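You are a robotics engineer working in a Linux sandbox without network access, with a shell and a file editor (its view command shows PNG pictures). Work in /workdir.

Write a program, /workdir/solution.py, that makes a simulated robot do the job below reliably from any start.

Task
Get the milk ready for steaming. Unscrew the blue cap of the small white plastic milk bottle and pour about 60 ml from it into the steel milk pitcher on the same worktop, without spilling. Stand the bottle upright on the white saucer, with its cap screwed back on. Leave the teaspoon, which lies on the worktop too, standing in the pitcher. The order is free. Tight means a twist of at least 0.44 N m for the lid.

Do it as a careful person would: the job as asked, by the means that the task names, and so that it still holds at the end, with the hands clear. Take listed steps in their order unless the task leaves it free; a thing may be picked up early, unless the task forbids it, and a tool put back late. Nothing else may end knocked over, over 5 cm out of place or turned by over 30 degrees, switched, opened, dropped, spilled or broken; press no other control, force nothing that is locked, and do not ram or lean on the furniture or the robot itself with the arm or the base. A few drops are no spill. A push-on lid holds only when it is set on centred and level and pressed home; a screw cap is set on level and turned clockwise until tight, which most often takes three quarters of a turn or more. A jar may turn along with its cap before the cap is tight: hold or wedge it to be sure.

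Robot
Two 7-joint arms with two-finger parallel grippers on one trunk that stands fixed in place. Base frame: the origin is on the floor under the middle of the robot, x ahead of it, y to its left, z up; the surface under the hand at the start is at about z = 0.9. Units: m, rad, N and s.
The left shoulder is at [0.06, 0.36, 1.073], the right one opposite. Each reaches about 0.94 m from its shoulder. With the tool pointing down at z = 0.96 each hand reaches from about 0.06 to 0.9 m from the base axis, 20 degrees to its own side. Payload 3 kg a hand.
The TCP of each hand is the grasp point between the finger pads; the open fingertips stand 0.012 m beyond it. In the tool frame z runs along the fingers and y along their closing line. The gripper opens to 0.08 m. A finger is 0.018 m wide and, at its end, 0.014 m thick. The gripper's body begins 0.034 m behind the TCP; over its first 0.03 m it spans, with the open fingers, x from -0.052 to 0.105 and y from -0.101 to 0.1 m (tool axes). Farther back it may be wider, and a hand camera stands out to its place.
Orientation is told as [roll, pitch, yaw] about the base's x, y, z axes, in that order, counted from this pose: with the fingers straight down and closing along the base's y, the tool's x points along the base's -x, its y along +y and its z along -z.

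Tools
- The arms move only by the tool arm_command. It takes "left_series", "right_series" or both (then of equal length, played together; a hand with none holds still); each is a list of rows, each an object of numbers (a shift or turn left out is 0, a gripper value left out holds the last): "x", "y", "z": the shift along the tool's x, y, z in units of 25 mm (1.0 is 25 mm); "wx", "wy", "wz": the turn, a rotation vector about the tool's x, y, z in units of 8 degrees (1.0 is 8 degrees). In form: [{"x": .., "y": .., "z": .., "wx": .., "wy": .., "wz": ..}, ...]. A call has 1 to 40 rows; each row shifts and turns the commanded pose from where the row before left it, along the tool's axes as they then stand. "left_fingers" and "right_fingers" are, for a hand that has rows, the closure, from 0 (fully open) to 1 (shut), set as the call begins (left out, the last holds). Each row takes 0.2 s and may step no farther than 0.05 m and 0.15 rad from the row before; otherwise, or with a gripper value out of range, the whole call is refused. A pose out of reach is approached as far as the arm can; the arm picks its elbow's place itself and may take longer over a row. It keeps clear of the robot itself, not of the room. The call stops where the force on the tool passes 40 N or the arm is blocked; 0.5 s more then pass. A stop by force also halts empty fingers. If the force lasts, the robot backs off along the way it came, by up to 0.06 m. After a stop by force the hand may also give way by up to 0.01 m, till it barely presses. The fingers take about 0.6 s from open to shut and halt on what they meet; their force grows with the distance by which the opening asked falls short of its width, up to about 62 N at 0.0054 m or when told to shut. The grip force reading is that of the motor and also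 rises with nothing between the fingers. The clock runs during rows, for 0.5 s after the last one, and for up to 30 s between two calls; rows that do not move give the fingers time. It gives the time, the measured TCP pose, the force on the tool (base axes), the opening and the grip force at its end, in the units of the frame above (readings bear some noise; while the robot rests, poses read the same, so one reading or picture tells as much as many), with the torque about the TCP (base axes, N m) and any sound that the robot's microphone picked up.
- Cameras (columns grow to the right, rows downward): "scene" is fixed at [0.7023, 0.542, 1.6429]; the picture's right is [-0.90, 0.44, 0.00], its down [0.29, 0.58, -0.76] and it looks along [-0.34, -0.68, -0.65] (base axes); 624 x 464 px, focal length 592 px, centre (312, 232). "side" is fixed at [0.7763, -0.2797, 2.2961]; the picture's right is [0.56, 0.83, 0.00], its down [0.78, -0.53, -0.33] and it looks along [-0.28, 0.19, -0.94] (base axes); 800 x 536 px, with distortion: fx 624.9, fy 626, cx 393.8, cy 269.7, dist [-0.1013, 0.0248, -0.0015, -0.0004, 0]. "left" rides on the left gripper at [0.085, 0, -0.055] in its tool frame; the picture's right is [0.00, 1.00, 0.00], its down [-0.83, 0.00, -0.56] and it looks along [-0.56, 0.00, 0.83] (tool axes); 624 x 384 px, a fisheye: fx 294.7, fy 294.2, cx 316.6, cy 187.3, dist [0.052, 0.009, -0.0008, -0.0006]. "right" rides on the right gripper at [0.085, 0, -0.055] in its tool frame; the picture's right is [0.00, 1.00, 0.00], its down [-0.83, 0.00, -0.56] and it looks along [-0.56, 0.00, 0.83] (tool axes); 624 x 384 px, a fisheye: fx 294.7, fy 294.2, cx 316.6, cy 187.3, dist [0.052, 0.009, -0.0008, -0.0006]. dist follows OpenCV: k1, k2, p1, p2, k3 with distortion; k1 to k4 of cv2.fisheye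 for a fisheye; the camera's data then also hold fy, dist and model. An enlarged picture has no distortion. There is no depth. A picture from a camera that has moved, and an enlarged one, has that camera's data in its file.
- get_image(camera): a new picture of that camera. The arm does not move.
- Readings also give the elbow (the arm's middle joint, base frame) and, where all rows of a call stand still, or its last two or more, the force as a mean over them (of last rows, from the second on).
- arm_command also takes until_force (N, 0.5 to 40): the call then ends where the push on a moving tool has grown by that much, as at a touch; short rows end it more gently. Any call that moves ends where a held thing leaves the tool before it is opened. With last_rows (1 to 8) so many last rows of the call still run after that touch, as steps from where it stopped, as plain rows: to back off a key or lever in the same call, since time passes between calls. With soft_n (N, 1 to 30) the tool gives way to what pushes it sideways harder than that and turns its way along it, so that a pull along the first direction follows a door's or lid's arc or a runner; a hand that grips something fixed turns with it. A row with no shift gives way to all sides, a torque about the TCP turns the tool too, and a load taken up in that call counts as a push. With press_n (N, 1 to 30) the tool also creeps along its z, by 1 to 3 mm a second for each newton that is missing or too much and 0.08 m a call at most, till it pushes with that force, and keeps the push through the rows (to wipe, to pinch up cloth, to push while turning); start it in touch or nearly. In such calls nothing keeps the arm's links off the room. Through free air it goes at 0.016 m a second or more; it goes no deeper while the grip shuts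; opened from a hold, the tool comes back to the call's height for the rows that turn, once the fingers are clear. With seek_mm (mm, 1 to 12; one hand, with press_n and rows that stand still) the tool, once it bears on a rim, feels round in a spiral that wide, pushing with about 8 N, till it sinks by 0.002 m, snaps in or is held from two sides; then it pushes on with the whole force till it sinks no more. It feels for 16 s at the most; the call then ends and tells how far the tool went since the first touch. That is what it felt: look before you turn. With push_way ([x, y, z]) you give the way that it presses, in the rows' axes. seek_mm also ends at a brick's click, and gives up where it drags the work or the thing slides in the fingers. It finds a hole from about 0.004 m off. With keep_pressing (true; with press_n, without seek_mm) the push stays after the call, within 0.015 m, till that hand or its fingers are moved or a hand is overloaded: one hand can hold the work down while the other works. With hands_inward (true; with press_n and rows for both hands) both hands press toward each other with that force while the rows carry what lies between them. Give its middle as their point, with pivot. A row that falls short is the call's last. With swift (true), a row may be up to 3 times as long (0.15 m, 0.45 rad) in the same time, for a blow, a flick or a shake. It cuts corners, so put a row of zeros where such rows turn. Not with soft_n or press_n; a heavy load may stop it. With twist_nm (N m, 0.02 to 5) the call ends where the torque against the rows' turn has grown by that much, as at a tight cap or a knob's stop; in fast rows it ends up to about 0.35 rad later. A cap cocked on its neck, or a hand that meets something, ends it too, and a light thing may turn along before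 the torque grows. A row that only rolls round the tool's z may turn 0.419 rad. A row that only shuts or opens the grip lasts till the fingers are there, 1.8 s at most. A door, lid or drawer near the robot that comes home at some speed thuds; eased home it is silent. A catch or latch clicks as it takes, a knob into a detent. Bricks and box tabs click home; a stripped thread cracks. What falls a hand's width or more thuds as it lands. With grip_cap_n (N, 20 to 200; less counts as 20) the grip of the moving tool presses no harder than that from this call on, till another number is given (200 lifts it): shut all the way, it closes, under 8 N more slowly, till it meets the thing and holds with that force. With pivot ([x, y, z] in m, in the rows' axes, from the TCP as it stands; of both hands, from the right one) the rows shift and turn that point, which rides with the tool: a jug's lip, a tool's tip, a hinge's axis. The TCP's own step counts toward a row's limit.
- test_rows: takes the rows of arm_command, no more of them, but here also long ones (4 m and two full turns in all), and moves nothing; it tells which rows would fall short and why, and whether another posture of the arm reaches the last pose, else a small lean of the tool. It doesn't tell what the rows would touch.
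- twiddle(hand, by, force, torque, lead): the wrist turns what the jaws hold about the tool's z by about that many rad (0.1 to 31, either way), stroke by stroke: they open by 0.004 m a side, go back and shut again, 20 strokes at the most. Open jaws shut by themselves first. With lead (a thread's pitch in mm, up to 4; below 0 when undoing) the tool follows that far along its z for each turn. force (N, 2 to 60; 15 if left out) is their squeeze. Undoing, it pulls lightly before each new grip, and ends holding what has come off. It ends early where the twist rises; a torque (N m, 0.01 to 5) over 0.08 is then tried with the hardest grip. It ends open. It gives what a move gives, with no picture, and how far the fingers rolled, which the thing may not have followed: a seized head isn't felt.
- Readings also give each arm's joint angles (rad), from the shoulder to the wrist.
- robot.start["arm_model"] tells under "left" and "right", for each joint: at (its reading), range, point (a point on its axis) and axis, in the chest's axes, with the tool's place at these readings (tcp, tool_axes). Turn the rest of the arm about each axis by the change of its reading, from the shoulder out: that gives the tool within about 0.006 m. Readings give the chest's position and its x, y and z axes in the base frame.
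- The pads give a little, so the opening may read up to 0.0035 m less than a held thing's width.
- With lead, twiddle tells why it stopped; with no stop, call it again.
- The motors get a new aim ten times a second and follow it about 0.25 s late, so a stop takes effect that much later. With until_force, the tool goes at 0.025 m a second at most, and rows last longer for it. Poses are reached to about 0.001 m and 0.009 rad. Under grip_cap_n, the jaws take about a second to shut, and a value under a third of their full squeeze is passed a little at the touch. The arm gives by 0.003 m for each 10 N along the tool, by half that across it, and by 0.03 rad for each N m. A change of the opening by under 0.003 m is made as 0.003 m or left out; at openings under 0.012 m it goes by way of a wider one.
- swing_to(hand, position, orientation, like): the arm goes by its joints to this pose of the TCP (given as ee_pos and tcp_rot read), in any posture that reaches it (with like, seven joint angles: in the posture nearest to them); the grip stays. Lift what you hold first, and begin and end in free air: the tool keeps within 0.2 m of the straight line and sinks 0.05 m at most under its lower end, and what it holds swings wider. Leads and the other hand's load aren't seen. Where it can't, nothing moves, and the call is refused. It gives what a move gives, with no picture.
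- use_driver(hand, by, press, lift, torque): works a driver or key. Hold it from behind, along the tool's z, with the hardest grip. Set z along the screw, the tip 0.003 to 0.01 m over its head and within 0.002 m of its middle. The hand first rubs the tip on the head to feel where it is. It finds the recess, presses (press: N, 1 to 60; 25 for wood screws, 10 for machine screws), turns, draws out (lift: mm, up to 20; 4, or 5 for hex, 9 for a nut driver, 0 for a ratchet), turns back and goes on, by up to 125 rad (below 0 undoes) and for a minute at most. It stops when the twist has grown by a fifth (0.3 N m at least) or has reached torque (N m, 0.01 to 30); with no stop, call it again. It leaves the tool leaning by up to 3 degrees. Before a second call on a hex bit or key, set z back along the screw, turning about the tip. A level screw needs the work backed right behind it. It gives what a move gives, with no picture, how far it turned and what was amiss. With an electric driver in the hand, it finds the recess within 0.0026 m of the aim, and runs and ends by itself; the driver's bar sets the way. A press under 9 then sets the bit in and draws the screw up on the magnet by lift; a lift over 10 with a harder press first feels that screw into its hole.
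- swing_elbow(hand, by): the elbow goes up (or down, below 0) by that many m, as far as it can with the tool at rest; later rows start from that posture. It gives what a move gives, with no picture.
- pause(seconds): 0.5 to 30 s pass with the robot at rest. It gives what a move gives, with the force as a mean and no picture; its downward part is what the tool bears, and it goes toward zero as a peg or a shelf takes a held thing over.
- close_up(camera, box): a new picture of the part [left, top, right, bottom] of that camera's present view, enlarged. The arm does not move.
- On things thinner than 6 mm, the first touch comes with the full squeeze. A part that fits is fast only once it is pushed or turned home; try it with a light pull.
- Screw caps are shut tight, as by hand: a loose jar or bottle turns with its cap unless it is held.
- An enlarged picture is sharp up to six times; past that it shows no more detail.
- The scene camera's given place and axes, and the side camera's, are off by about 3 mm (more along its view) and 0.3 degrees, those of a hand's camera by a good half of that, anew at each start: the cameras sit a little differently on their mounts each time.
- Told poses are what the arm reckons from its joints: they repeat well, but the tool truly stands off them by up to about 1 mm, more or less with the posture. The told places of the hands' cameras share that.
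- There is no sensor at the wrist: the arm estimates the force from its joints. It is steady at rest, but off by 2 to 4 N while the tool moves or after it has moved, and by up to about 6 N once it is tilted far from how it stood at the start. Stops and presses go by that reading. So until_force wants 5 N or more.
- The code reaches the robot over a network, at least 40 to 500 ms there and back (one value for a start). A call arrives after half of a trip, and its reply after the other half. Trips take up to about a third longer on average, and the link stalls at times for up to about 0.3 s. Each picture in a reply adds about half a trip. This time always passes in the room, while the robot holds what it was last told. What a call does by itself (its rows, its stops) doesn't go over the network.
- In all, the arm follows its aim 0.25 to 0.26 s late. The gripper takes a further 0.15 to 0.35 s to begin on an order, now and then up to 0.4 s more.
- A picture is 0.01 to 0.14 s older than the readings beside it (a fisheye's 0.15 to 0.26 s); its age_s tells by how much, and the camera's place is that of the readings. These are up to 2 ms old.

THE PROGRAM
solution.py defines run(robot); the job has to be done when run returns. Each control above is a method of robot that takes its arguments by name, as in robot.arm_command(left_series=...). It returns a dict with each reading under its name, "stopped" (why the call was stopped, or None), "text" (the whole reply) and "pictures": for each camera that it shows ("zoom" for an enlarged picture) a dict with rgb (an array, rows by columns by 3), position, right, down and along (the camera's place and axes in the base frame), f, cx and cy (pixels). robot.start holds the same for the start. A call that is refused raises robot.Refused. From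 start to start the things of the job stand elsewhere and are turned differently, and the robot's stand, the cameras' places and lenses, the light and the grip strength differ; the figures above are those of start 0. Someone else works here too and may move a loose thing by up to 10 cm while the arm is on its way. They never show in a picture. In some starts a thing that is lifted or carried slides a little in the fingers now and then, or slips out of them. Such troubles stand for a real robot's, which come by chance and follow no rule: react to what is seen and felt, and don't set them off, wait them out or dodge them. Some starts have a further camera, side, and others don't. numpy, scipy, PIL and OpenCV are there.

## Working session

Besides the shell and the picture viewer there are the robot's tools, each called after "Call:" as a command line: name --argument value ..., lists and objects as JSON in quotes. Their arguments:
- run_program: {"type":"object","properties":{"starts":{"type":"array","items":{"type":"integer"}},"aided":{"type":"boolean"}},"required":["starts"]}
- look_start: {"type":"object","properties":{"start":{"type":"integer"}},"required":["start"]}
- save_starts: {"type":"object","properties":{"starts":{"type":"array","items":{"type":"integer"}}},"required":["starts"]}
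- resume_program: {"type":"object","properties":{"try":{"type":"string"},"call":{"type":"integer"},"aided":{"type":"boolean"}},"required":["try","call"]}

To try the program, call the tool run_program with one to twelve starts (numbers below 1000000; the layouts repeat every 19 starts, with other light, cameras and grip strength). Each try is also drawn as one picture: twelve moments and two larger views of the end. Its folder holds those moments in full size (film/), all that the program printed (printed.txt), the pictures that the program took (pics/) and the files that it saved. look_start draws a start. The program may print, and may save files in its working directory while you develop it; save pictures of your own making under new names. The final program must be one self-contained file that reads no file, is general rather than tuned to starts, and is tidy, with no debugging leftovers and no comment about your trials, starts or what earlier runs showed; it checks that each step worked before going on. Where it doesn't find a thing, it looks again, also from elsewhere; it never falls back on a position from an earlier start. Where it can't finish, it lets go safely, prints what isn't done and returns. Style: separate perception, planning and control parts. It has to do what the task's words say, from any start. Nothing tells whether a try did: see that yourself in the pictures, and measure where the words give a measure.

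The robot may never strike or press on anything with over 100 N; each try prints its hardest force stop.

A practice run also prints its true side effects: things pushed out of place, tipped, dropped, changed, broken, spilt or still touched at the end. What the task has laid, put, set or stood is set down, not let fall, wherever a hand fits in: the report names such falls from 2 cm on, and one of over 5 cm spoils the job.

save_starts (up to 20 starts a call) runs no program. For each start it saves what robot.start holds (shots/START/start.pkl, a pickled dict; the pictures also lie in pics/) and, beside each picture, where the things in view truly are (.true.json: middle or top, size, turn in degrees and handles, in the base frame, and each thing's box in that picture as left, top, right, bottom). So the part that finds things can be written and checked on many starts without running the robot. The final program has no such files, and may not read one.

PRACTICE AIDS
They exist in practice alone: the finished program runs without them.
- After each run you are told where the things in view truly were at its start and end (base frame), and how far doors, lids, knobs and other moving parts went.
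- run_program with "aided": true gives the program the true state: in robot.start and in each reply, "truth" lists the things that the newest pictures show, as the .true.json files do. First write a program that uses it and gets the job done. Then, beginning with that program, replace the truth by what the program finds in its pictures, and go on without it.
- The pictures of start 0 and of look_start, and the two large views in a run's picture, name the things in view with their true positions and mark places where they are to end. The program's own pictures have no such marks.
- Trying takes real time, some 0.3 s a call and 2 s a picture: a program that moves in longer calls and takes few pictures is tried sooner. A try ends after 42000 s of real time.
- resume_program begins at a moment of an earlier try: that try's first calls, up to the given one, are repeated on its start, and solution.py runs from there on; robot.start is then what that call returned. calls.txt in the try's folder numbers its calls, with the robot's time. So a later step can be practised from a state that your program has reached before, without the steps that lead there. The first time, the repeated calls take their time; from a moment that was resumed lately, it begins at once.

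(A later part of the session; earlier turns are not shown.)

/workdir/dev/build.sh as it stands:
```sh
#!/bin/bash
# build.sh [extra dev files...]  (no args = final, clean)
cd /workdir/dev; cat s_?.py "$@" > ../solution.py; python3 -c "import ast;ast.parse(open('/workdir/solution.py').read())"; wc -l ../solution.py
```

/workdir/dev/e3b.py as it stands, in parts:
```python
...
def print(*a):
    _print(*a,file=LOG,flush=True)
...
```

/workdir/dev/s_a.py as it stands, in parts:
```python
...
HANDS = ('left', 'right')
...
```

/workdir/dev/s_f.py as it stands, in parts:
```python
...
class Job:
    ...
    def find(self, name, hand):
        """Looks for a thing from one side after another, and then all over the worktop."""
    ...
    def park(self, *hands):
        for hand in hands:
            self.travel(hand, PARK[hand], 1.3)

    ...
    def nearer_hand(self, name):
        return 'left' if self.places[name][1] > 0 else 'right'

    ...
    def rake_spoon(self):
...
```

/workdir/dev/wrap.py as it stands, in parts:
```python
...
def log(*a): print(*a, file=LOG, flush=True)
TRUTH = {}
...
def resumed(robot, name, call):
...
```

```bash
cd /workdir/dev; cat s_e.py s_f.py | tail -n +421
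```

```text
        if np.linalg.norm(body.pose('left')[4:]) > 0.05:
            self.grip_top()

    def hand_back(self):
        """If the right hand has the bottle's body, leaves the bottle to hang from the left hand."""
        body = self.body
        if body.holds('right') == 'body':
            if not body.hold['left']:
                self.grip_top()
            body.hold['right'] = None
            body.fingers('right', 0.08)
            body.move('right', shifted(body.pose('right'), -0.09 * Y), pace=0.6)
            body.move('right', WAY_IN[0], PARK['right'])

    def lip(self):
        return self.body.hold['right'].place(self.body.pose('right'))[1]

    def present_bottle(self, aside=(0.02, 0)):
        """Holds the bottle upright at the meeting place, with the left hand over it."""
        now, upright = self.body.pose('right'), self.body.hold['right'].pose_for(MEETING, np.pi / 2)
        if apart(now, upright) > 0.03:
            self.travel('left', PARK['left'] if now[2] > MEETING[2] else STAND_BY, STAND_BY[2])
        self.travel('right', upright, max(now[2], upright[2]))
        self.travel('left', pose_at(MEETING + [*aside, 0.09]), MEETING[2] + 0.08)

    def hold_bottle_aside(self):
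        self.park('left')
        self.travel('right', ASIDE, ASIDE[2])

    def view_bottle(self):
        """Sees how the bottle lies in the right hand, and how the cap lies in the left one if it is there."""
        for aside in (0.02, 0), (0.02, 0.015), (0.01, -0.015):
            self.present_bottle(aside)
            if self.measure('right', 'left') and (not self.body.hold['left'] or self.measure('left', 'left')):
                return
        raise Trouble('the top of the bottle or the cap is not to be seen')

    def grip_top(self):
        """Centres the open left hand on the top of the bottle that the right hand holds, and shuts it."""
        body = self.body
        body.hold['left'] = None
        body.fingers('left', 0.07)
        self.view_bottle()
        self.present_bottle()
        grasp = pose_at(self.lip() + (CAP_GRASP - BOTTLE_HEIGHT) * Z, -np.pi / 2)
        body.move('left', shifted(grasp, 0.04 * Z), grasp, pace=0.8)
        self.shut_on_top()

    def shut_on_top(self):
        pose = self.body.pose('left')
        self.take('left', Hold('bottle', pose, turn(Z, pose[3]), pose[:3] + (CAP_TOP - CAP_GRASP) * Z))
        self.measure('left', 'left')

    def unscrew(self):
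        body = self.body
        body.hold['left'], self.cap_is_tight = None, False
        for _ in range(2):
            if 'come off' in body.twiddle('left', by=-12.0, force=45, torque=2.0, lead=-3)['text']:
                pose = body.pose('left')
                body.hold['left'] = Hold('cap', pose, turn(Z, pose[3]), pose[:3] + (CAP_TOP - CAP_GRASP) * Z)
                body.move('left', shifted(pose, 0.03 * Z), pace=0.4)
                return
        raise Trouble('the cap did not come off')

    def take_cap(self):
        """Gets the cap into the left hand: off the bottle, or from wherever it fell."""
        body = self.body
        if not body.hold['left']:
            self.present_bottle()
            if cap_shows(body.look('left'), self.lip()):
                self.places.pop('cap', None)
                self.grip_top()
            else:
                self.places.setdefault('cap', np.r_[at_height(MEETING, TABLE), 0])
                self.in_doubt.add('cap')
                self.hold_bottle_aside()
                self.lift('cap', 'left')
        if body.holds('left') == 'bottle':
            self.unscrew()

    def open_bottle(self):
        self.raise_fallen_bottle()
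        if self.body.holds('right') != 'body':
            self.bring_bottle('left', at_height(MEETING, TABLE))
            self.hand_over()
        self.take_cap()
        self.view_bottle()

    def tighten(self, least_roll):
        """Turns the cap, by at least so much, until it is tight; then takes hold of it."""
        self.body.hold['left'] = None
        reply = self.body.twiddle('left', by=14.0, force=30, torque=0.65, lead=3)
        if 'rose to the torque' not in reply['text'] or reply['fingers rolled'] < least_roll:
            raise Trouble('the cap did not run down its thread')
        self.shut_on_top()

    def screw_cap_on(self):
        body = self.body
        self.open_bottle()
        self.view_bottle()
        seat = body.hold['left'].pose_for(self.lip() + 0.006 * Z, 0)
        body.move('left', shifted(seat, 0.04 * Z), shifted(seat, 0.016 * Z), pace=0.6)
        body.touch('left', shifted(seat, -0.008 * Z), 6.0)
        if body.pose('left')[2] > seat[2] + 0.004:
            body.play({'left': [body.pose('left')] * 5}, press_n=8, seek_mm=4)
        self.tighten(2.5)
        grip_is_shallow = body.hold['left'].origin[2] > 0.003
        if grip_is_shallow:
            self.grip_top()
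            self.tighten(0)
        pose = body.pose('left')
        if not body.touch('left', shifted(pose, 0.015 * Z), 8.0):
            body.hold['left'] = Hold('cap', pose, *body.hold['left'].place(pose))
            body.move('left', shifted(pose, 0.04 * Z), pace=0.4)
            raise Trouble('the cap did not stand a light pull')
        self.cap_is_tight = True
        body.move('left', pose)

    def close_bottle(self):
        if not self.cap_is_tight:
            self.screw_cap_on()

    def stand_bottle(self):
        body, saucer = self.body, self.places['saucer']
        hand = 'left' if self.planner.cap_pitch('left', saucer) == 0 else 'right'
        self.raise_fallen_bottle()
        self.hand_back()
        self.bring_bottle(hand, saucer)
        self.put_down(self.approach('saucer', lambda: self.planner.settings(
            hand, body.hold[hand], [(self.places['saucer'][:3] + SAUCER_FLOOR * Z, 0)]), hand))
        self.find('bottle', hand)
        if apart(self.places['bottle'], self.places['saucer']) > 0.015:
            raise Trouble('the bottle does not stand in the middle of the saucer')

    # ---- pouring

    def pour(self):
        body = self.body
        self.open_bottle()
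        if 'pitcher' in self.in_doubt:
            self.hold_bottle_aside()
            self.find('pitcher', 'left')
            self.view_bottle()
        self.travel('left', STAND_BY, STAND_BY[2])
        option = self.choose(self.planner.pours(body.hold['right'], body.joints('right')))
        self.go(option)
        self.watch_pitcher(option, needed=True)
        try:
            body.move('right', option.poses[1], pace=0.5)
            if not self.still_there('pitcher', option, 'left') and 'pitcher' not in self.in_doubt:
                raise Trouble('the pitcher is not where it was')
            self.fill(option.heading)
        finally:
            self.raise_elbow('right')
            body.move('right', option.poses[0], pace=0.5)

    def gauge(self, wide):
        """Reads the level in the pitcher; tells how much has been poured in all."""
        pitcher = self.places['pitcher']
        bounds = self.levels[-1] + np.array([-0.002, 0.008]) if self.levels else (0.025, 0.072)
        for _ in range(2):
            view = self.body.zoom(wide, pitcher[:3] + 0.07 * Z, 0.05)
            height, fit = milk_level(view, pitcher, *bounds) if view else (0, 0)
            if fit > LEVEL_FIT:
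                self.levels.append(height)
                self.in_doubt.discard('pitcher')
                return milk_below(height) - milk_below(self.levels[0])
        self.in_doubt.add('pitcher')
        raise Trouble('the level of the milk is not to be seen')

    def fill(self, heading):
        """Tilts the bottle bit by bit, while the left hand's camera follows the level in the pitcher."""
        body, wide, tilts = self.body, self.body.look('left'), [TILTS[0]]
        poses = np.array([self.planner.pour_pose(body.hold['right'], heading, tilt)[0] for tilt in TILTS])

        def tip(onward):
            tilts.extend(onward)
            if body.play({'right': [np.array([np.interp(tilt, TILTS, each) for each in poses.T]) for tilt in onward]}):
                raise Trouble('the pouring hand was stopped')

        poured, tilt = self.gauge(wide), np.radians(38)
        try:
            for _ in range(3):
                if poured > TARGET_ML - 5:
                    return
                self.raise_elbow('right')
                tip(np.linspace(tilts[-1], tilt, 7)[1:])
                dosing, wait = Dosing(tilt, body.readings['clock'] - 1.5, poured), None
                for _ in range(40):
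                    poured = self.gauge(wide)
                    wait = dosing.update(body.readings['clock'], poured)
                    if wait is not None:
                        break
                    tip(np.linspace(tilts[-1], dosing.tilt, 3)[1:])
                tilt = tilts[-1]
                tip([tilt] * int(round((wait or 0) / 0.2)) + list(tilt - np.radians([7, 13, 16, 16, 16, 16, 16])))
                poured = self.gauge(wide)
            if poured < TARGET_ML - 10:
                raise Trouble('too little milk has come out')
        finally:
            tip(np.linspace(tilts[-1], TILTS[0], 2 + int((tilts[-1] - TILTS[0]) / 0.07))[1:])

    # ---- the spoon

    def nearer_hand(self, name):
        return 'left' if self.places[name][1] > 0 else 'right'

    def kind_of_pinch(self):
        for kind, most in ('stand', 12), ('carry', np.inf):
            option = self.choose(self.planner.spoon_grasps(self.places['spoon'], kind), needed=False)
            if option and option.cost < most:
                return kind
        return 'reach'

    def lift_spoon(self, kind):
        body = self.body
        option = self.approach('spoon', lambda: self.planner.spoon_grasps(self.places['spoon'], kind),
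                               self.nearer_hand('spoon'))
        hand, grasp = option.hand, option.poses[2]
        touched = body.touch(hand, shifted(grasp, -0.005 * Z), 5.0)
        if body.pose(hand)[2] > grasp[2] + 0.003:
            touched = body.touch(hand, shifted(grasp, -0.005 * Z), 6.0)
        if touched:
            body.move(hand, shifted(body.pose(hand), 0.0007 * Z))
        self.take(hand, option.hold)
        del self.places['spoon']
        self.spoon_grip = kind
        body.move(hand, shifted(body.pose(hand), 0.028 * Z), pace=0.5)

    def rake_spoon(self):
        body = self.body
        option = self.approach('spoon', lambda: self.planner.spoon_rakes(self.places['spoon']),
                               self.nearer_hand('spoon'))
        hand = option.hand
        body.touch(hand, shifted(option.poses[2], -0.005 * Z), 5.0)
        start = shifted(body.pose(hand), 0.001 * Z)
        self.places['spoon'] = self.places['spoon'] + np.r_[0.7 * option.stroke, 0]
        self.in_doubt.add('spoon')
        body.move(hand, start)
        body.touch(hand, shifted(start, option.stroke), 12.0, 0.004)
        body.move(hand, shifted(body.pose(hand), 0.035 * Z), pace=0.6)

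    def fetch_spoon(self):
        """Gets the spoon into a hand that can stand it, laying it down in a better place first if need be."""
        for _ in range(8):
            hand = self.body.holder('spoon')
            if hand and self.spoon_grip == 'stand':
                return hand
            if hand:
                self.put_aside(hand, [0.55, 0])
                continue
            self.park(*HANDS)
            if 'spoon' in self.in_doubt:
                self.find('spoon', self.nearer_hand('spoon'))
            else:
                self.lift_spoon(self.kind_of_pinch())
        raise Trouble('the spoon cannot be taken so as to stand it')

    def spoon_stands(self, hand):
        self.park(other(hand))
        self.body.fingers(hand, 0.08, rows=1)
        self.find('pitcher', hand)
        pitcher = self.places['pitcher']
        view = self.body.zoom(self.body.look(hand), pitcher[:3] + RIM_HEIGHT * Z, 0.05)
        return view is not None and handle_contrast(view, pitcher) > HANDLE_CONTRAST

    def stand_spoon(self):
        body = self.body
        maybe_in = 'spoon' in self.in_doubt and apart(self.places['spoon'], self.places['pitcher']) < 0.08
        if maybe_in and self.spoon_stands(self.nearer_hand('pitcher')):
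            return
        hand = self.fetch_spoon()
        self.park(other(hand))
        lost = 'pitcher' in self.in_doubt
        if lost:
            self.find('pitcher', hand)
        option = self.choose(self.planner.spoon_standings(hand, body.hold[hand]), needed=False)
        if not option:
            self.spoon_grip = 'carry'
            raise Trouble('the spoon cannot be stood from this grip')
        self.go(option)
        if not lost:
            self.watch_pitcher(option, needed=False)
        if body.touch(hand, option.poses[1], 7.0, 0.004):
            body.move(hand, option.poses[0], pace=0.6)
            self.spoon_grip = 'carry'
            raise Trouble('the spoon met something on its way into the pitcher')
        body.touch(hand, 1.8 * option.poses[2] - 0.8 * option.poses[1], 5.0)
        body.hold[hand], self.places['spoon'] = None, self.places['pitcher']
        self.in_doubt.add('spoon')
        body.fingers(hand, 0.014)
        back = shifted(body.pose(hand), -0.04 * axes_of(body.pose(hand))[:, 2])
        body.move(hand, back, self.planner.arms[hand].drawn_in(shifted(back, 0.12 * Z)), pace=0.6)
        if not self.spoon_stands(hand):
            raise Trouble('the spoon does not show in the pitcher')

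    # ---- troubles

    def recover(self):
        """Finds out what the hands still hold, and draws empty hands back from what they were at."""
        body = self.body
        body.call('pause', seconds=1.5)
        for hand in HANDS:
            hold, pose = body.hold[hand], body.pose(hand)
            if hold and not body.grips(hand, *GRIPS[hold.name][:2]):
                body.hold[hand], name = None, 'bottle' if hold.name == 'body' else hold.name
                if name != 'bottle' or body.holds(other(hand)) not in ('bottle', 'body'):
                    self.places[name] = self.resting(name, np.r_[hold.place(pose)[1], 0])
                    self.in_doubt.add(name)
            self.raise_elbow(hand)
            if not body.hold[hand] and pose[2] < 1.28:
                back = self.planner.arms[hand].drawn_in(shifted(pose, -0.09 * axes_of(pose)[:, 2]))
                body.play({hand: body.eased(hand, [back], 0.6)})

    def attempt(self, step):
        """Tries a step until it works; tells whether it did."""
        for number in range(ATTEMPTS):
            try:
                if number:
                    self.recover()
                if number > 1:
                    self.park(*[hand for hand in HANDS if not self.body.hold[hand]])
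                step()
                return True
            except Trouble as trouble:
                print('Trouble:', trouble)
        return False

    def let_go(self):
        """Puts down whatever the hands hold, and takes them out of the way."""
        body = self.body
        self.recover()
        for hand in HANDS:
            if body.holds(hand) in ('cap', 'spoon'):
                if body.holds('right') == 'body':
                    self.hold_bottle_aside()
                self.put_aside(hand, MEETING)
        self.hand_back()
        if body.holder('bottle'):
            self.put_aside(body.holder('bottle'), MEETING)
        self.park(*HANDS)


def run(robot):
    job = Job(robot)
    steps = [(job.survey, 'finding the things'), (job.pour, 'pouring the milk'),
             (job.close_bottle, 'screwing the cap back on'), (job.stand_bottle, 'standing the bottle on the saucer'),
             (job.stand_spoon, 'standing the spoon in the pitcher')]
    while steps and job.attempt(steps[0][0]):
        del steps[0]
    if not job.attempt(job.let_go):
        steps.append((job.let_go, 'getting the hands clear'))
    if steps:
        print('Not done:', ', '.join(words for _, words in steps))
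```

```bash
cd /workdir/dev; cat s_a.py wrap.py; cat mock.py mk2.py mk3.py
```

```text
"""Get the milk ready for steaming.

The left hand lifts the bottle by its cap and the right hand takes its body. The left hand unscrews
the cap and watches the level in the pitcher while the right hand pours. The cap is screwed on again,
the bottle is stood on the saucer and the teaspoon is stood in the pitcher.

Parts: geometry, perception (pictures to places), planning (places to poses), control (poses to
motion) and the job, which strings them together. Units are m, rad, N and ml, in the base frame.
"""
import itertools

import cv2
import numpy as np
from scipy.optimize import least_squares
from scipy.spatial.distance import cdist
from scipy.spatial.transform import Rotation

# ======================================================================================= geometry

Y, Z = np.eye(3)[1:]
DOWN = np.diag([-1.0, 1.0, -1.0])
HANDS = ('left', 'right')
TABLE = 0.9
CAMERA = np.array([0.085, 0, -0.055])


def unit(vector):
    return vector / np.linalg.norm(vector)


def level(angle):
    """The horizontal unit vector (or vectors) at this bearing."""
    return np.stack([np.cos(angle), np.sin(angle), np.zeros_like(angle, dtype=float)], -1)


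def bearing(vector):
    return np.arctan2(vector[1], vector[0])


def wrap(angle):
    return (angle + np.pi) % (2 * np.pi) - np.pi


def turn(axis, angle):
    return Rotation.from_rotvec(np.asarray(axis, float) * angle).as_matrix()


def at_height(point, z):
    return np.array([point[0], point[1], z])


def apart(first, second):
    """The distance between two points as seen from above."""
    return np.hypot(first[0] - second[0], first[1] - second[1])


def pose_at(position, heading=0.0, pitch=0.0, roll=0.0):
    """A tool pose as six numbers that can be blended: position, heading and tilt.

    With no tilt the fingers point down and the camera looks along the heading; pitch swings the
    fingers that way too."""
    return np.r_[position, heading, roll, -pitch]


def axes_of(pose):
    return turn(Z, pose[3]) @ turn([pose[4], pose[5], 0], 1.0) @ DOWN


def pose_of(position, axes, heading_near):
    _, _, z, w = Rotation.from_matrix(axes @ DOWN).as_quat()
    heading = heading_near + wrap(2 * np.arctan2(z, w) - heading_near)
    return np.r_[position, heading, Rotation.from_matrix(turn(Z, -heading) @ axes @ DOWN).as_rotvec()[:2]]


def shifted(pose, shift):
    return pose + np.r_[shift, 0, 0, 0]


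def to_base(pose, local):
    return pose[:3] + local @ axes_of(pose).T


def to_tool(pose, point):
    return (point - pose[:3]) @ axes_of(pose)


def steps_between(first, second, stride, swing):
    change = second - first
    angle = abs(change[3]) + np.linalg.norm(change[4:])
    return max(1, int(np.ceil(max(np.linalg.norm(change[:3]) / stride, angle / swing))))


def balls_at(pose, balls):
    """Balls (x, y, z, radius) that ride with the tool, in the base frame."""
    return np.c_[to_base(pose, balls[:, :3]), balls[:, 3]]


def headroom(balls):
    """How far the lowest of the balls is over the worktop."""
    return (balls[:, 2] - balls[:, 3]).min() - TABLE


def other(hand):
    return HANDS[hand == 'left']


def finger_balls(gap):
    return np.array([(0, side * (gap / 2 + out), z, radius) for side in (1, -1)
                     for out, z, radius in ((0.007, 0.004, 0.011), (0.009, -0.008, 0.012),
                                            (0.016, -0.02, 0.012), (0.02, -0.031, 0.012))])


HAND_BALLS = np.array(
    [(0, y, -0.056, 0.025) for y in np.linspace(-0.08, 0.08, 7)]
    + [(0, y, -0.088, 0.033) for y in np.linspace(-0.072, 0.072, 5)]
    + [(-0.035, 0, -0.07, 0.026), (0.055, 0, -0.09, 0.015), (0.092, 0, -0.066, 0.026),
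       (0, 0.06, -0.125, 0.04), (0, -0.06, -0.125, 0.04), (0, 0, -0.14, 0.05), (0, 0, -0.2, 0.055)])
# Balls that cover a forearm: how far back from the wrist, how far out along the wrist's hinge, and radius.
FOREARM_BALLS = np.array([(0.38, 0, 0.065), (0.3, 0, 0.065), (0.23, 0, 0.065), (0.17, 0.05, 0.055), (0.09, 0.08, 0.04),
                          (0, 0.075, 0.06), (0, 0, 0.06)])




# ---------------------------------------------------------------- dev only
import pickle, traceback, time, sys
np.set_printoptions(precision=4, suppress=True, linewidth=220)
LOG = open('log.txt', 'w')
def log(*a): print(*a, file=LOG, flush=True)
TRUTH = {}
class Proxy:
    def __init__(s, r): s.r = r; s.start = r.start; s.Refused = r.Refused; s.n = 0; s.last = r.start; s.shown = {}; s.note(r.start)
    def note(s, o):
        for t in o.get('truth') or []:
            TRUTH[t['name']] = t
            if t['name'] in ('milk bottle', 'lid', 'teaspoon', 'milk pitcher', 'saucer'):
                k = (t['centre'], t['yaw'], t['tilt'])
                if s.shown.get(t['name']) != k: s.shown[t['name']] = k; log('      T', t['name'], *k)
    def __getattr__(s, name):
        def f(**kw):
            s.n += 1
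            fr = [x.name for x in traceback.extract_stack() if x.name in vars(Job)]
            short = {k: (len(v) if k.endswith('series') else np.round(v, 3).tolist() if isinstance(v, float) else v) for k, v in kw.items()}
            try: o = getattr(s.r, name)(**kw)
            except Exception as e: log(s.n, name, short, 'REFUSED', e); raise
            if name == 'test_rows':
                if 'short' in o['text']: log(s.n, 'test', o['text'][:200])
                return o
            if 'left_ee_pos' in o: s.last = o
            l = s.last
            hs = [h for h in HANDS if h + '_series' in kw or kw.get('hand') == h]
            log(s.n, f"t={l['clock']:.1f}", '/'.join(fr[-2:]), name, str(short).replace("'", '').replace('_series', ''), *[f"| {h[0]} {l[h+'_ee_pos']} {l[h+'_tcp_rot']} F{l[h+'_contact_force']} g{l[h+'_finger_gap']} {l[h+'_gripper_force']} el{np.round(l[h+'_elbow'],2).tolist()}" for h in hs], '| STOP ' + str(o['stopped']) if o.get('stopped') else '')
            if name == 'twiddle' or o.get('stopped') or 'sound' in o['text']: log('   ', {k: v for k, v in o.items() if k not in ('text', 'pictures', 'truth', 'clock', 'stopped') and not any(w in k for w in ('chest', 'joint', 'elbow', 'left_', 'right_'))}, [l[h + '_ft_torque'] for h in hs])
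            s.note(o)
            return o
        return f
_seen = Body.seen
def seen(self, picture, hand):
    v = _seen(self, picture, hand); v.n = self.robot.n
    pickle.dump(dict(pic=picture, hand=hand, trim=self.trim[hand], free=np.packbits(v.free), pose={h: self.pose(h) for h in HANDS}, gap={h: self.gap(h) for h in HANDS}, truth={k: t for k, t in TRUTH.items() if k in ('milk bottle', 'lid', 'teaspoon', 'milk pitcher', 'saucer')}, clock=self.readings['clock'], state=self.state(), where=[x.name for x in traceback.extract_stack() if x.name in vars(Job)], places=dict(JOB[0].places), job={k: (set(v) if isinstance(v, set) else list(v) if isinstance(v, list) else v) for k, v in vars(JOB[0]).items() if k in ('in_doubt', 'levels', 'cap_is_tight', 'spoon_grip')}, hold={h: k and (k.name, k.axes, k.origin) for h, k in self.hold.items()}), open(f'v{v.n:03d}.pkl', 'wb'))
    return v
Body.seen = seen
JOB = []
_init = Job.__init__
def init(self, robot): _init(self, robot); JOB.append(self)
Job.__init__ = init
_refine = refine
def refine(name, view, place):
    p, f = _refine(name, view, place)
    if JOB[0].planner.room: log('   refine', name, p, round(f, 2))
    return p, f
_held = locate_held
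def locate_held(name, view, axes, origin, hinge):
    a, o, f = _held(name, view, axes, origin, hinge)
    log('   held', name, 'shift', ((o - origin) * 1e3).round(1), 'swing', round(np.degrees(Rotation.from_matrix(a @ axes.T).as_rotvec() @ hinge), 1), 'at', o, 'fit', round(f, 2)); return a, o, f
_ml = milk_level
def milk_level(*a):
    h, sc = _ml(*a); b = JOB[0].body; log('   level', round(h * 1e3, 1), 'ml', round(milk_below(h), 1), 'score', round(sc, 2), 'tilt', round(np.degrees(np.arccos(b.hold['right'].place(b.pose('right'))[0][2, 2])), 1), 't', b.readings['clock']); return h, sc
_hc = handle_contrast
def handle_contrast(*a):
    c = _hc(*a); log('   contrast', c); return c
_trouble = Trouble.__init__
def trouble(self, *a): _trouble(self, *a); log('   TROUBLE', *a)
Trouble.__init__ = trouble
_choose = Job.choose
def choose(self, *a, **k):
    t = time.time(); o = _choose(self, *a, **k)
    log('   choose', o and (o.hand, o.poses[-1], float(round(o.cost, 2)), len(o.poses)), round(time.time() - t, 1), 's'); return o
Job.choose = choose
_survey = Job.survey
def survey(self, *a):
    _survey(self, *a); log('   survey', self.span, self.places, {h: t * 1e3 for h, t in self.body.trim.items()})
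    r = self.planner.room; pickle.dump(dict(span=self.span, places=dict(r.places), bare=r.bare, open=r.open_space, trim=self.body.trim, start={k: v for k, v in self.body.robot.start.items() if k != 'pictures'}), open('room.pkl', 'wb'))
Job.survey = survey
def resumed(robot, name, call):
    import glob
    P = Proxy(robot); P.n = call; R = pickle.load(open(f'/workdir/runs/{name}/room.pkl', 'rb'))
    st = P.start; P.start = R['start']; job = Job(P); P.start = st; b = job.body; b.readings = st; b.trim = R['trim']
    f = [f for f in sorted(glob.glob(f'/workdir/runs/{name}/v*.pkl')) if int(f[-7:-4]) <= call][-1]; d = pickle.load(open(f, 'rb'))
    job.span = R.get('span', (0.33, 1.05)); vars(job).update(d.get('job', {})); job.places.update(d['places']); job.planner.room = Room(job.places, R['bare'], R['open'])
    for h in HANDS:
        b.heading[h] = d['pose'][h][3]
        if d['hold'][h] and b.gap(h) < 0.075:
            p = d['pose'][h]; n, a, o = d['hold'][h]; b.hold[h] = Hold(n, p, axes_of(p) @ a, to_base(p, o))
    pickle.dump(R, open('room.pkl', 'wb'))
    return job
_run = run
def run(robot):
    try: _run(Proxy(robot))
    except Exception: log(traceback.format_exc()); print(traceback.format_exc()[-300:])
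# kinematic dry run of the whole job: python3 mock.py layout [slip spec]
import pickle,sys,glob,traceback,time,os
for f in 'abcdef': exec(open(f'/workdir/dev/s_{f}.py').read())
import warnings; warnings.simplefilter('ignore')
np.set_printoptions(precision=3,suppress=True,linewidth=200)
ROOMS={}
for f in sorted(glob.glob('/workdir/runs/*/room.pkl')):
    if f.split('/')[3][:3] in('008','009','014','016'): ROOMS[int(f.split('start')[1].split('/')[0])%19]=f
def where(): return [x.name for x in traceback.extract_stack() if x.name in vars(Job)]
class Mock:
    class Refused(Exception): pass
    def __init__(s,R,verbose=False,slips=(),seed=0):
        s.start=R['start']; s.arms={h:Arm(s.start,h) for h in HANDS}; s.q={h:np.array(s.start[h+'_joint angles']) for h in HANDS}
        s.P={h:(np.array(s.start[h+'_ee_pos']),Rotation.from_euler('xyz',s.start[h+'_tcp_rot']).as_matrix()@DOWN) for h in HANDS}
        s.g=dict.fromkeys(HANDS,.08); s.t=0; s.true=dict(R['places']); s.R=R; s.worst={}; s.v=verbose; s.slips=list(slips); s.rng=np.random.default_rng(seed); s.carried={}; s.expo={}
    def read(s,stopped=None,text=''):
        o={'stopped':stopped,'text':text,'clock':s.t}
        for h in HANDS:
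            o[h+'_ee_pos']=s.P[h][0].copy(); o[h+'_tcp_rot']=Rotation.from_matrix(s.P[h][1]@DOWN).as_euler('xyz'); o[h+'_finger_gap']=s.g[h]; o[h+'_gripper_force']=40; o[h+'_joint angles']=s.q[h].copy()
        return o
    def step(s,P,r):
        g=lambda *k:np.array([r.get(x,0) for x in k]); return P[0]+P[1]@g('x','y','z')*.025,P[1]@turn(g('wx','wy','wz'),np.radians(8))
    def note(s,k,v):
        w='/'.join(where()[-3:])
        if v<s.worst.get(k,(9,))[0]: s.worst[k]=(round(float(v),3),w)
    def check(s,h):
        b=s.job.body; w=where()
        if 'survey' in w: return
        B={}
        for k in HANDS:
            p=pose_of(*s.P[k],0); B[k]=(balls_at(p,np.vstack([HAND_BALLS,finger_balls(s.g[k])])),balls_at(p,b.load(k)),s.arms[k].forearm(s.q[k]))
        room=Room({k:v for k,v in s.job.places.items() if k not in s.job.in_doubt or k=='pitcher'},s.R['bare'],s.R['open'])
        if w[-1] in('go','travel','hand_back','hand_over','raise_fallen_bottle') and not(w[-1]=='raise_fallen_bottle' and not b.hold[h]):
            s.note('things',room.clearance(np.vstack(B[h]),['saucer']+['spoon']*bool(b.holds(h)!='bottle')))
        s.note('arm-things',room.clearance(B[h][2]))
        s.note('crowd',-room.crowding(np.vstack(B[h])))
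        s.note('table',(np.vstack([B[h][0][:-8],B[h][2]])@[0,0,1,-1]).min()-TABLE)
        o=other(h); s.note('forearm',min(least_gap(B[h][2],np.vstack(B[o])),least_gap(B[o][2],np.vstack(B[h]))))
        if not set(w)&{'hand_over','hand_back','grip_top','screw_cap_on','unscrew'} or w[-1]=='travel' and 'grip_top' not in w and b.holds('left')!='bottle': s.note('hands',least_gap(np.vstack(B[h][:2]),np.vstack(B[o][:2])))
        a=s.arms[h]; s.note('joint',min((s.q[h]-a.low).min(),(a.high-s.q[h]).min())); s.note('sag',-a.elbow_sag(s.q[h]))
    def arm_command(s,**k):
        hs=[h for h in HANDS if h+'_series' in k]; b=s.job.body
        for h in hs:
            if h+'_fingers' in k: s.g[h]=.08*(1-k[h+'_fingers'])
            assert 1<=len(k[h+'_series'])<=40
        C={h:s.P[h] for h in hs}
        for i in range(len(k[hs[0]+'_series'])):
            s.t+=.2
            for h in hs:
                r=k[h+'_series'][i]; n=s.step(C[h],r); d=np.linalg.norm(n[0]-C[h][0])
                if d>.05 or np.linalg.norm([r.get(x,0) for x in('wx','wy','wz')])*np.radians(8)>.15: raise s.Refused(f'step {where()} {h} row {i} {d:.3f} {r} {b.heading}')
                C[h]=n; q=s.arms[h].inverse(pose_of(*n,0),s.q[h])
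                if q is not None: s.q[h]=q; s.P[h]=n
                else: s.note('unreach',-1)
                s.check(h); name=b.holds(h)
                if name in('bottle','spoon','cap') and not (name=='bottle' and b.hold[other(h)]):
                    s.carried[name]=s.carried.get(name,0)+d; hgt=n[0][2]-RESTING.get(name,.9135)
                    e=s.expo.setdefault(name,[0,0]); e[int(hgt>.05)]+=d
                    if s.slips and s.slips[0][0]==name and s.carried[name]>s.slips[0][1]:
                        _,_,as_=s.slips.pop(0); s.g[h]=0; o=b.hold[h].place(pose_of(*n,0))[1]
                        s.true.pop(name,None); room=Room(dict(s.true),0,0)
                        for k_ in range(999):
                            p=np.r_[o[:2]+s.rng.normal(0,(.005 if as_=='bottle' else .04)+k_*.001,2),TABLE,s.rng.uniform(-3,3)*(as_ in('spoon','lying bottle'))]
                            if room.clearance(np.array([[c[0],c[1],TABLE,c[2]] for c in cylinders_of(as_,p)]))>0 and s.R['bare'][WORKTOP.cells(p)]>.04: break
                        s.true[as_]=p; print('  SLIP',as_,p,'gap',round(room.clearance(np.array([[c[0],c[1],TABLE,c[2]] for c in cylinders_of(as_,p)])),3),'from',round(hgt,2))
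                        return s.read('the held thing left the tool')
        s.t+=1.0
        if s.v>1: print(f'   {s.t:.0f}','/'.join(where()[-2:]),*[(h[0],pose_of(*s.P[h],b.heading[h])) for h in hs])
        return s.read()
    def test_rows(s,**k):
        h=[h for h in HANDS if h+'_series' in k][0]; P=s.P[h]; q=s.q[h]; ps=[pose_of(*P,0)]
        if len(k[h+'_series'])>40: raise s.Refused('long')
        for r in k[h+'_series']: P=s.step(P,r); ps.append(pose_of(*P,ps[-1][3]))
        return {'text':'' if s.arms[h].trace(q,densely(ps)) else 'would fall short'}
    def twiddle(s,hand,by,**k):
        s.t+=20; s.g[hand]=.041; o=s.read(text='come off' if by<0 else 'rose to the torque'); o['fingers rolled']=6; return o
    def pause(s,seconds): s.t+=seconds; return s.read()
    def swing_elbow(s,hand,by): s.note('swing',-by); return s.read()
def patch(M):
    def survey(self):
        M.job=self; self.body.move_both(SURVEY[0])
        for st in SURVEY[1:]: self.body.move_both(st)
        self.places.update(M.true); self.planner.room=Room(self.places,M.R['bare'],M.R['open'])
    def spot(self,name,hand,near):
        M.t+=3
        if name in M.true and apart(M.true[name],near)<.14: self.places[name]=M.true[name]; self.in_doubt.discard(name); return True
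        return False
    def touch(self,hand,goal,force,stride=.002):
        w=where()[-1]; st=self.pose(hand); L=np.linalg.norm((goal-st)[:3])
        short={'put_down':.012,'lift_spoon':.005,'screw_cap_on':.008 if force<7 else .014,'stand_spoon':.012*(force<6)}.get(w,0)
        self.play({hand:list(np.linspace(st,st+(goal-st)*(1-short/L),steps_between(st,goal,stride,.05)+1)[1:])}); return bool(short)
    def take(self,hand,hold):
        M.g[hand]=.006 if hold.name=='spoon' else np.mean(GRIPS[hold.name][:2]); self.body.call('pause',seconds=3); self.body.hold[hand]=hold; M.true.pop(hold.name,None); M.true.pop('lying bottle',None)
    def put_down(self,option):
        n=self.body.holds(option.hand); _pd(self,option); M.true[n]=self.places[n]
    def gauge(self,wide):
        self.body.call('pause',seconds=1); t=np.degrees(np.arccos(self.body.hold['right'].place(self.body.pose('right'))[0][2,2]))
        M.ml=max(getattr(M,'ml',0),(t-50)*3); self.in_doubt.discard('pitcher'); return M.ml
    Job.survey=survey; Job.spot=spot; Job.measure=lambda s,h,e:True; Body.touch=touch; Job.take=take; Job.put_down=put_down; Job.gauge=gauge
    Body.look=lambda s,h:0; Body.zoom=lambda *a:1
    globals().update(handle_contrast=lambda *a:1,cap_shows=lambda *a:'cap' not in M.true)
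    def choose(self,*a,**k):
        t=time.time(); o=_ch(self,*a,**k); M.t+=time.time()-t; M.note('think',t-time.time())
        if o and where()[-2]!='go': M.note('cost',-o.cost+7*(where()[-2]=='pour'))
        if M.v: print('  ','/'.join(where()[-3:-1]),o and (o.hand,round(o.cost,1),o.poses[-1] if where()[-2]!='go' else [p[:3] for p in o.poses]),round(time.time()-t,1))
        return o
    Job.choose=choose
_pd,_ch=Job.put_down,Job.choose
def dry(k,v=0,slips=(),seed=0):
    R=pickle.load(open(ROOMS[k],'rb')); M=Mock(R,v,slips,seed); patch(M); run(M)
    print(k,f't={M.t:.0f}',{k:np.round(e,2).tolist() for k,e in M.expo.items()}); print('    ',{k:w for k,w in M.worst.items() if w[0]<{'arm-things':.05}.get(k,0)+dict(things=.012,crowd=-4,table=.004,forearm=.05,hands=-.007,joint=.12,sag=-9,swing=-9,think=-6,cost=-9).get(k,0)},flush=True)
if __name__=='__main__':
    for k in eval(sys.argv[1]): dry(k,int(sys.argv[2]) if len(sys.argv)>2 else 0,eval(sys.argv[3]) if len(sys.argv)>3 else (),k)
# dry run of the spoon step alone, with the spoon shifted and turned at random
import sys; a=sys.argv[1:]; sys.argv=['x','[]']; exec(open('/workdir/dev/mock.py').read().split("if __name__")[0])
import io,contextlib
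_ls=Job.lift_spoon; KS=[]
def ls(self,kind): _ls(self,kind); KS.append(kind[0]+'%.0f'%OPT[0].cost)
Job.lift_spoon=ls
_ap=Job.approach; OPT=[0]
def ap(self,*x): OPT[0]=_ap(self,*x); return OPT[0]
Job.approach=ap
for k in eval(a[0]):
    row=[]
    for seed in eval(a[1]):
        R=pickle.load(open(ROOMS[k],'rb')); rng=np.random.default_rng(seed+100*k); pl=R['places']
        pl['bottle']=np.r_[pl['saucer'][:2],TABLE+.008,0]; s0=pl.pop('spoon'); p=s0
        p0=pl.pop('pitcher'); q=p0
        while seed%2:
            q=p0+np.r_[rng.uniform(.04,.1)*level(rng.uniform(-4,4)),rng.uniform(-.5,.5)]
            if Room(pl,0,0).clearance(np.array([[c[0],c[1],TABLE,c[2]] for c in cylinders_of('pitcher',q)]))>.01 and R['open'][WORKTOP.cells(q)]>.07 and q[0]>min(p0[0],.36): break
        pl['pitcher']=q
        while seed:
            p=s0+np.r_[rng.uniform(.04,.1)*level(rng.uniform(-4,4)),rng.uniform(-.5,.5)]
            if Room(pl,0,0).clearance(np.array([[c[0],c[1],TABLE,c[2]] for c in cylinders_of('spoon',p)]))>.01 and R['bare'][WORKTOP.cells(p)]>.03: break
        pl['spoon']=p; M=Mock(R); patch(M); KS.clear(); job=Job(M); out=io.StringIO()
        with contextlib.redirect_stdout(out): job.survey(); ok=job.attempt(job.stand_spoon)
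        row.append('-'.join(KS)+('' if ok else ' FAIL')+('(%d)'%out.getvalue().count('Trouble') if out.getvalue() else ''))
    print(k,' | '.join(row),flush=True)
import sys; a=sys.argv[1:]; sys.argv=['x','[]']; exec(open('/workdir/dev/mock.py').read().split("if __name__")[0])
def setup(k,seed,v=0):
    R=pickle.load(open(ROOMS[k],'rb')); rng=np.random.default_rng(seed+100*k); pl=R['places']
    pl['bottle']=np.r_[pl['saucer'][:2],TABLE+.008,0]; s0=pl.pop('spoon'); p=s0
    p0=pl.pop('pitcher'); q=p0
    while seed%2:
        q=p0+np.r_[rng.uniform(.04,.1)*level(rng.uniform(-4,4)),rng.uniform(-.5,.5)]
        if Room(pl,0,0).clearance(np.array([[c[0],c[1],TABLE,c[2]] for c in cylinders_of('pitcher',q)]))>.01 and R['open'][WORKTOP.cells(q)]>.07 and q[0]>min(p0[0],.36): break
    pl['pitcher']=q
    while seed:
        p=s0+np.r_[rng.uniform(.04,.1)*level(rng.uniform(-4,4)),rng.uniform(-.5,.5)]
        if Room(pl,0,0).clearance(np.array([[c[0],c[1],TABLE,c[2]] for c in cylinders_of('spoon',p)]))>.01 and R['bare'][WORKTOP.cells(p)]>.03: break
    pl['spoon']=p; print(k,seed,{n:x[[0,1,3]] for n,x in pl.items() if n!='bottle'}); M=Mock(R,v); patch(M); job=Job(M); job.survey(); return M,job
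if a:
  for k,seed in eval(a[0]):
    M,job=setup(k,seed,int(a[1])); ATTEMPTS=int(a[2]); print(job.attempt(job.stand_spoon))
```

```bash
cd /workdir/dev; cat > x5.py <<'EOF'
def run(robot):
    try:
        job = resumed(robot, RUN, CALL); body = job.body
        for k in range(3):
            job.park(*HANDS)
            job.find('spoon', job.nearer_hand('spoon')); job.park(*HANDS)
            before = job.places['spoon'].copy()
            job.rake_spoon()
            guess = job.places['spoon'].copy()
            job.find('spoon', job.nearer_hand('spoon'))
            t = TRUTH.get('teaspoon', {})
            print('before', before, 'guess', guess, 'after', job.places['spoon'], t.get('centre'), t.get('yaw'), t.get('tilt'))
    except Exception: log(traceback.format_exc()); print(traceback.format_exc()[-300:])
EOF
echo "RUN, CALL = '023_start31015', 163" > xr.py; ./build.sh wrap.py xr.py x5.py; sed -n 160,168p ../runs/023_start31015/calls.txt | cut -c1-200; grep -n "survey" ../runs/023_start31015/log.txt | tail -1 | cut -c1-400
```

```text
1957 ../solution.py
160 291.2 s arm_command
161 291.3 s get_image
162 291.5 s close_up
163 296.6 s arm_command
164 296.8 s test_rows
165 297.0 s test_rows
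166 305.2 s arm_command
167 305.3 s get_image
168 305.5 s close_up
23:   survey [0.338 1.1  ] {'bottle': array([ 0.4607, -0.177 ,  0.9   ,  0.    ]), 'saucer': array([ 0.7686, -0.1297,  0.9   ,  0.    ]), 'pitcher': array([0.5966, 0.1432, 0.9   , 0.52  ]), 'spoon': array([0.8878, 0.2069, 0.9   , 1.2041])} {'left': array([ 1.4099, -0.21  ,  1.3061, -0.6066, -4.2447, -1.9045]), 'right': array([ 1.2412, -0.2716,  1.5768, -1.8074, -0.9222,  0.8446])}
```

Call:
resume_program --try "023_start31015" --call 163 --aided true

```text
start 31015: the program ran to its end; ended at 468 s after 90 calls; force stops 0; side effects: none; picture: runs/024_start31015/film.png
truly, at the start (base frame, m): milk bottle middle [0.46, -0.177, 0.976], turned -138.0 degrees; milk pitcher middle [0.581, 0.135, 0.948], turned 29.0 degrees; saucer middle [0.77, -0.132, 0.909], turned -69.0 degrees; teaspoon middle [0.892, 0.211, 0.907], turned 70.0 degrees; chocolate syrup lid middle [0.388, -0.434, 1.104], turned to 163.0 degrees (shut 0.0, open 165.0); lid middle [0.46, -0.177, 1.048], turned -138.0 degrees; syrup cap middle [0.453, -0.569, 1.202], turned 130.0 degrees; steam wand middle [0.571, 0.425, 1.104], turned to 42.0 degrees (shut 0.0, open 65.0); stemmed glass middle [0.455, -0.365, 0.981], turned 90.0 degrees; power button middle [0.595, 0.505, 1.164], slid to -0.0 (shut 0.0, open 0.002); espresso button middle [0.621, 0.517, 1.164], slid to -0.0 (shut 0.0, open 0.002); long coffee button middle [0.646, 0.529, 1.164], slid to -0.0 (shut 0.0, open 0.002); steam dial middle [0.637, 0.515, 1.123], turned to 0.0 degrees (shut 0.0, open -60.0); chocolate syrup bottle middle [0.407, -0.473, 1.003], turned 116.0 degrees; rinse button middle [0.672, 0.54, 1.164], slid to -0.0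 (shut 0.0, open 0.002); shot glass middle [0.611, -0.409, 0.934], turned 20.0 degrees
truly, at the end (base frame, m): milk bottle middle [0.77, -0.132, 0.987], turned 167.0 degrees; milk pitcher middle [0.581, 0.135, 0.948], turned 29.0 degrees; saucer middle [0.77, -0.132, 0.909], turned -69.0 degrees; teaspoon middle [0.831, 0.217, 0.907], turned 41.0 degrees; syrup cap middle [0.453, -0.569, 1.202], turned 130.0 degrees; steam wand middle [0.571, 0.425, 1.104], turned to 42.0 degrees (shut 0.0, open 65.0); chocolate syrup lid middle [0.388, -0.434, 1.104], turned to 163.0 degrees (shut 0.0, open 165.0); steam dial middle [0.637, 0.515, 1.123], turned to 0.0 degrees (shut 0.0, open -60.0); espresso button middle [0.621, 0.517, 1.164], slid to -0.0 (shut 0.0, open 0.002); power button middle [0.595, 0.505, 1.164], slid to -0.0 (shut 0.0, open 0.002); long coffee button middle [0.646, 0.529, 1.164], slid to -0.0 (shut 0.0, open 0.002); rinse button middle [0.672, 0.54, 1.164], slid to -0.0 (shut 0.0, open 0.002); syrup bottle middle [0.453, -0.569, 1.054], turned 130.0 degrees; drip grid middle [0.656, 0.473, 0.932], turned 25.0 degrees; lid middle [0.769, -0.131, 1.059], turned 169.0 degrees; chocolate syrup bottle middle [0.407, -0.473, 1.003], turned 116.0 degrees
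truly, parts that move: chocolate syrup lid turns from 0 (shut) to 165 (open) degrees: 163 at the start, 163 to 163 on the way, 163 at the end; steam wand turns from 0 (shut) to 65 (open) degrees: 42 at the start, 42 to 42 on the way, 42 at the end; power button slides from 0 (shut) to 2 (open) mm: -0 at the start, -0 to -0 on the way, -0 at the end; espresso button slides from 0 (shut) to 2 (open) mm: -0 at the start, -0 to -0 on the way, -0 at the end; long coffee button slides from 0 (shut) to 2 (open) mm: -0 at the start, -0 to -0 on the way, -0 at the end; steam dial turns from 0 (shut) to -60 (open) degrees: 0 at the start, 0 to 0 on the way, 0 at the end; rinse button slides from 0 (shut) to 2 (open) mm: -0 at the start, -0 to -0 on the way, -0 at the end
before [0.8916 0.2096 0.9    1.2273] guess [0.844  0.2226 0.9    1.2121] after [0.841  0.2363 0.9    0.7774] [0.841, 0.237, 0.907] 44.0 13
before [0.8412 0.2365 0.9    0.7774] guess [0.7913 0.2585 0.9    0.7526] after [0.8108 0.27   0.9    0.2066] [0.813, 0.27, 0.907] 12.0 0
before [0.8084 0.2696 0.9    0.2098] guess [0.8216 0.2219 0.9    0.201 ] after [0.8298 0.216  0.9    0.6949] [0.831, 0.217, 0.907] 41.0 18
```

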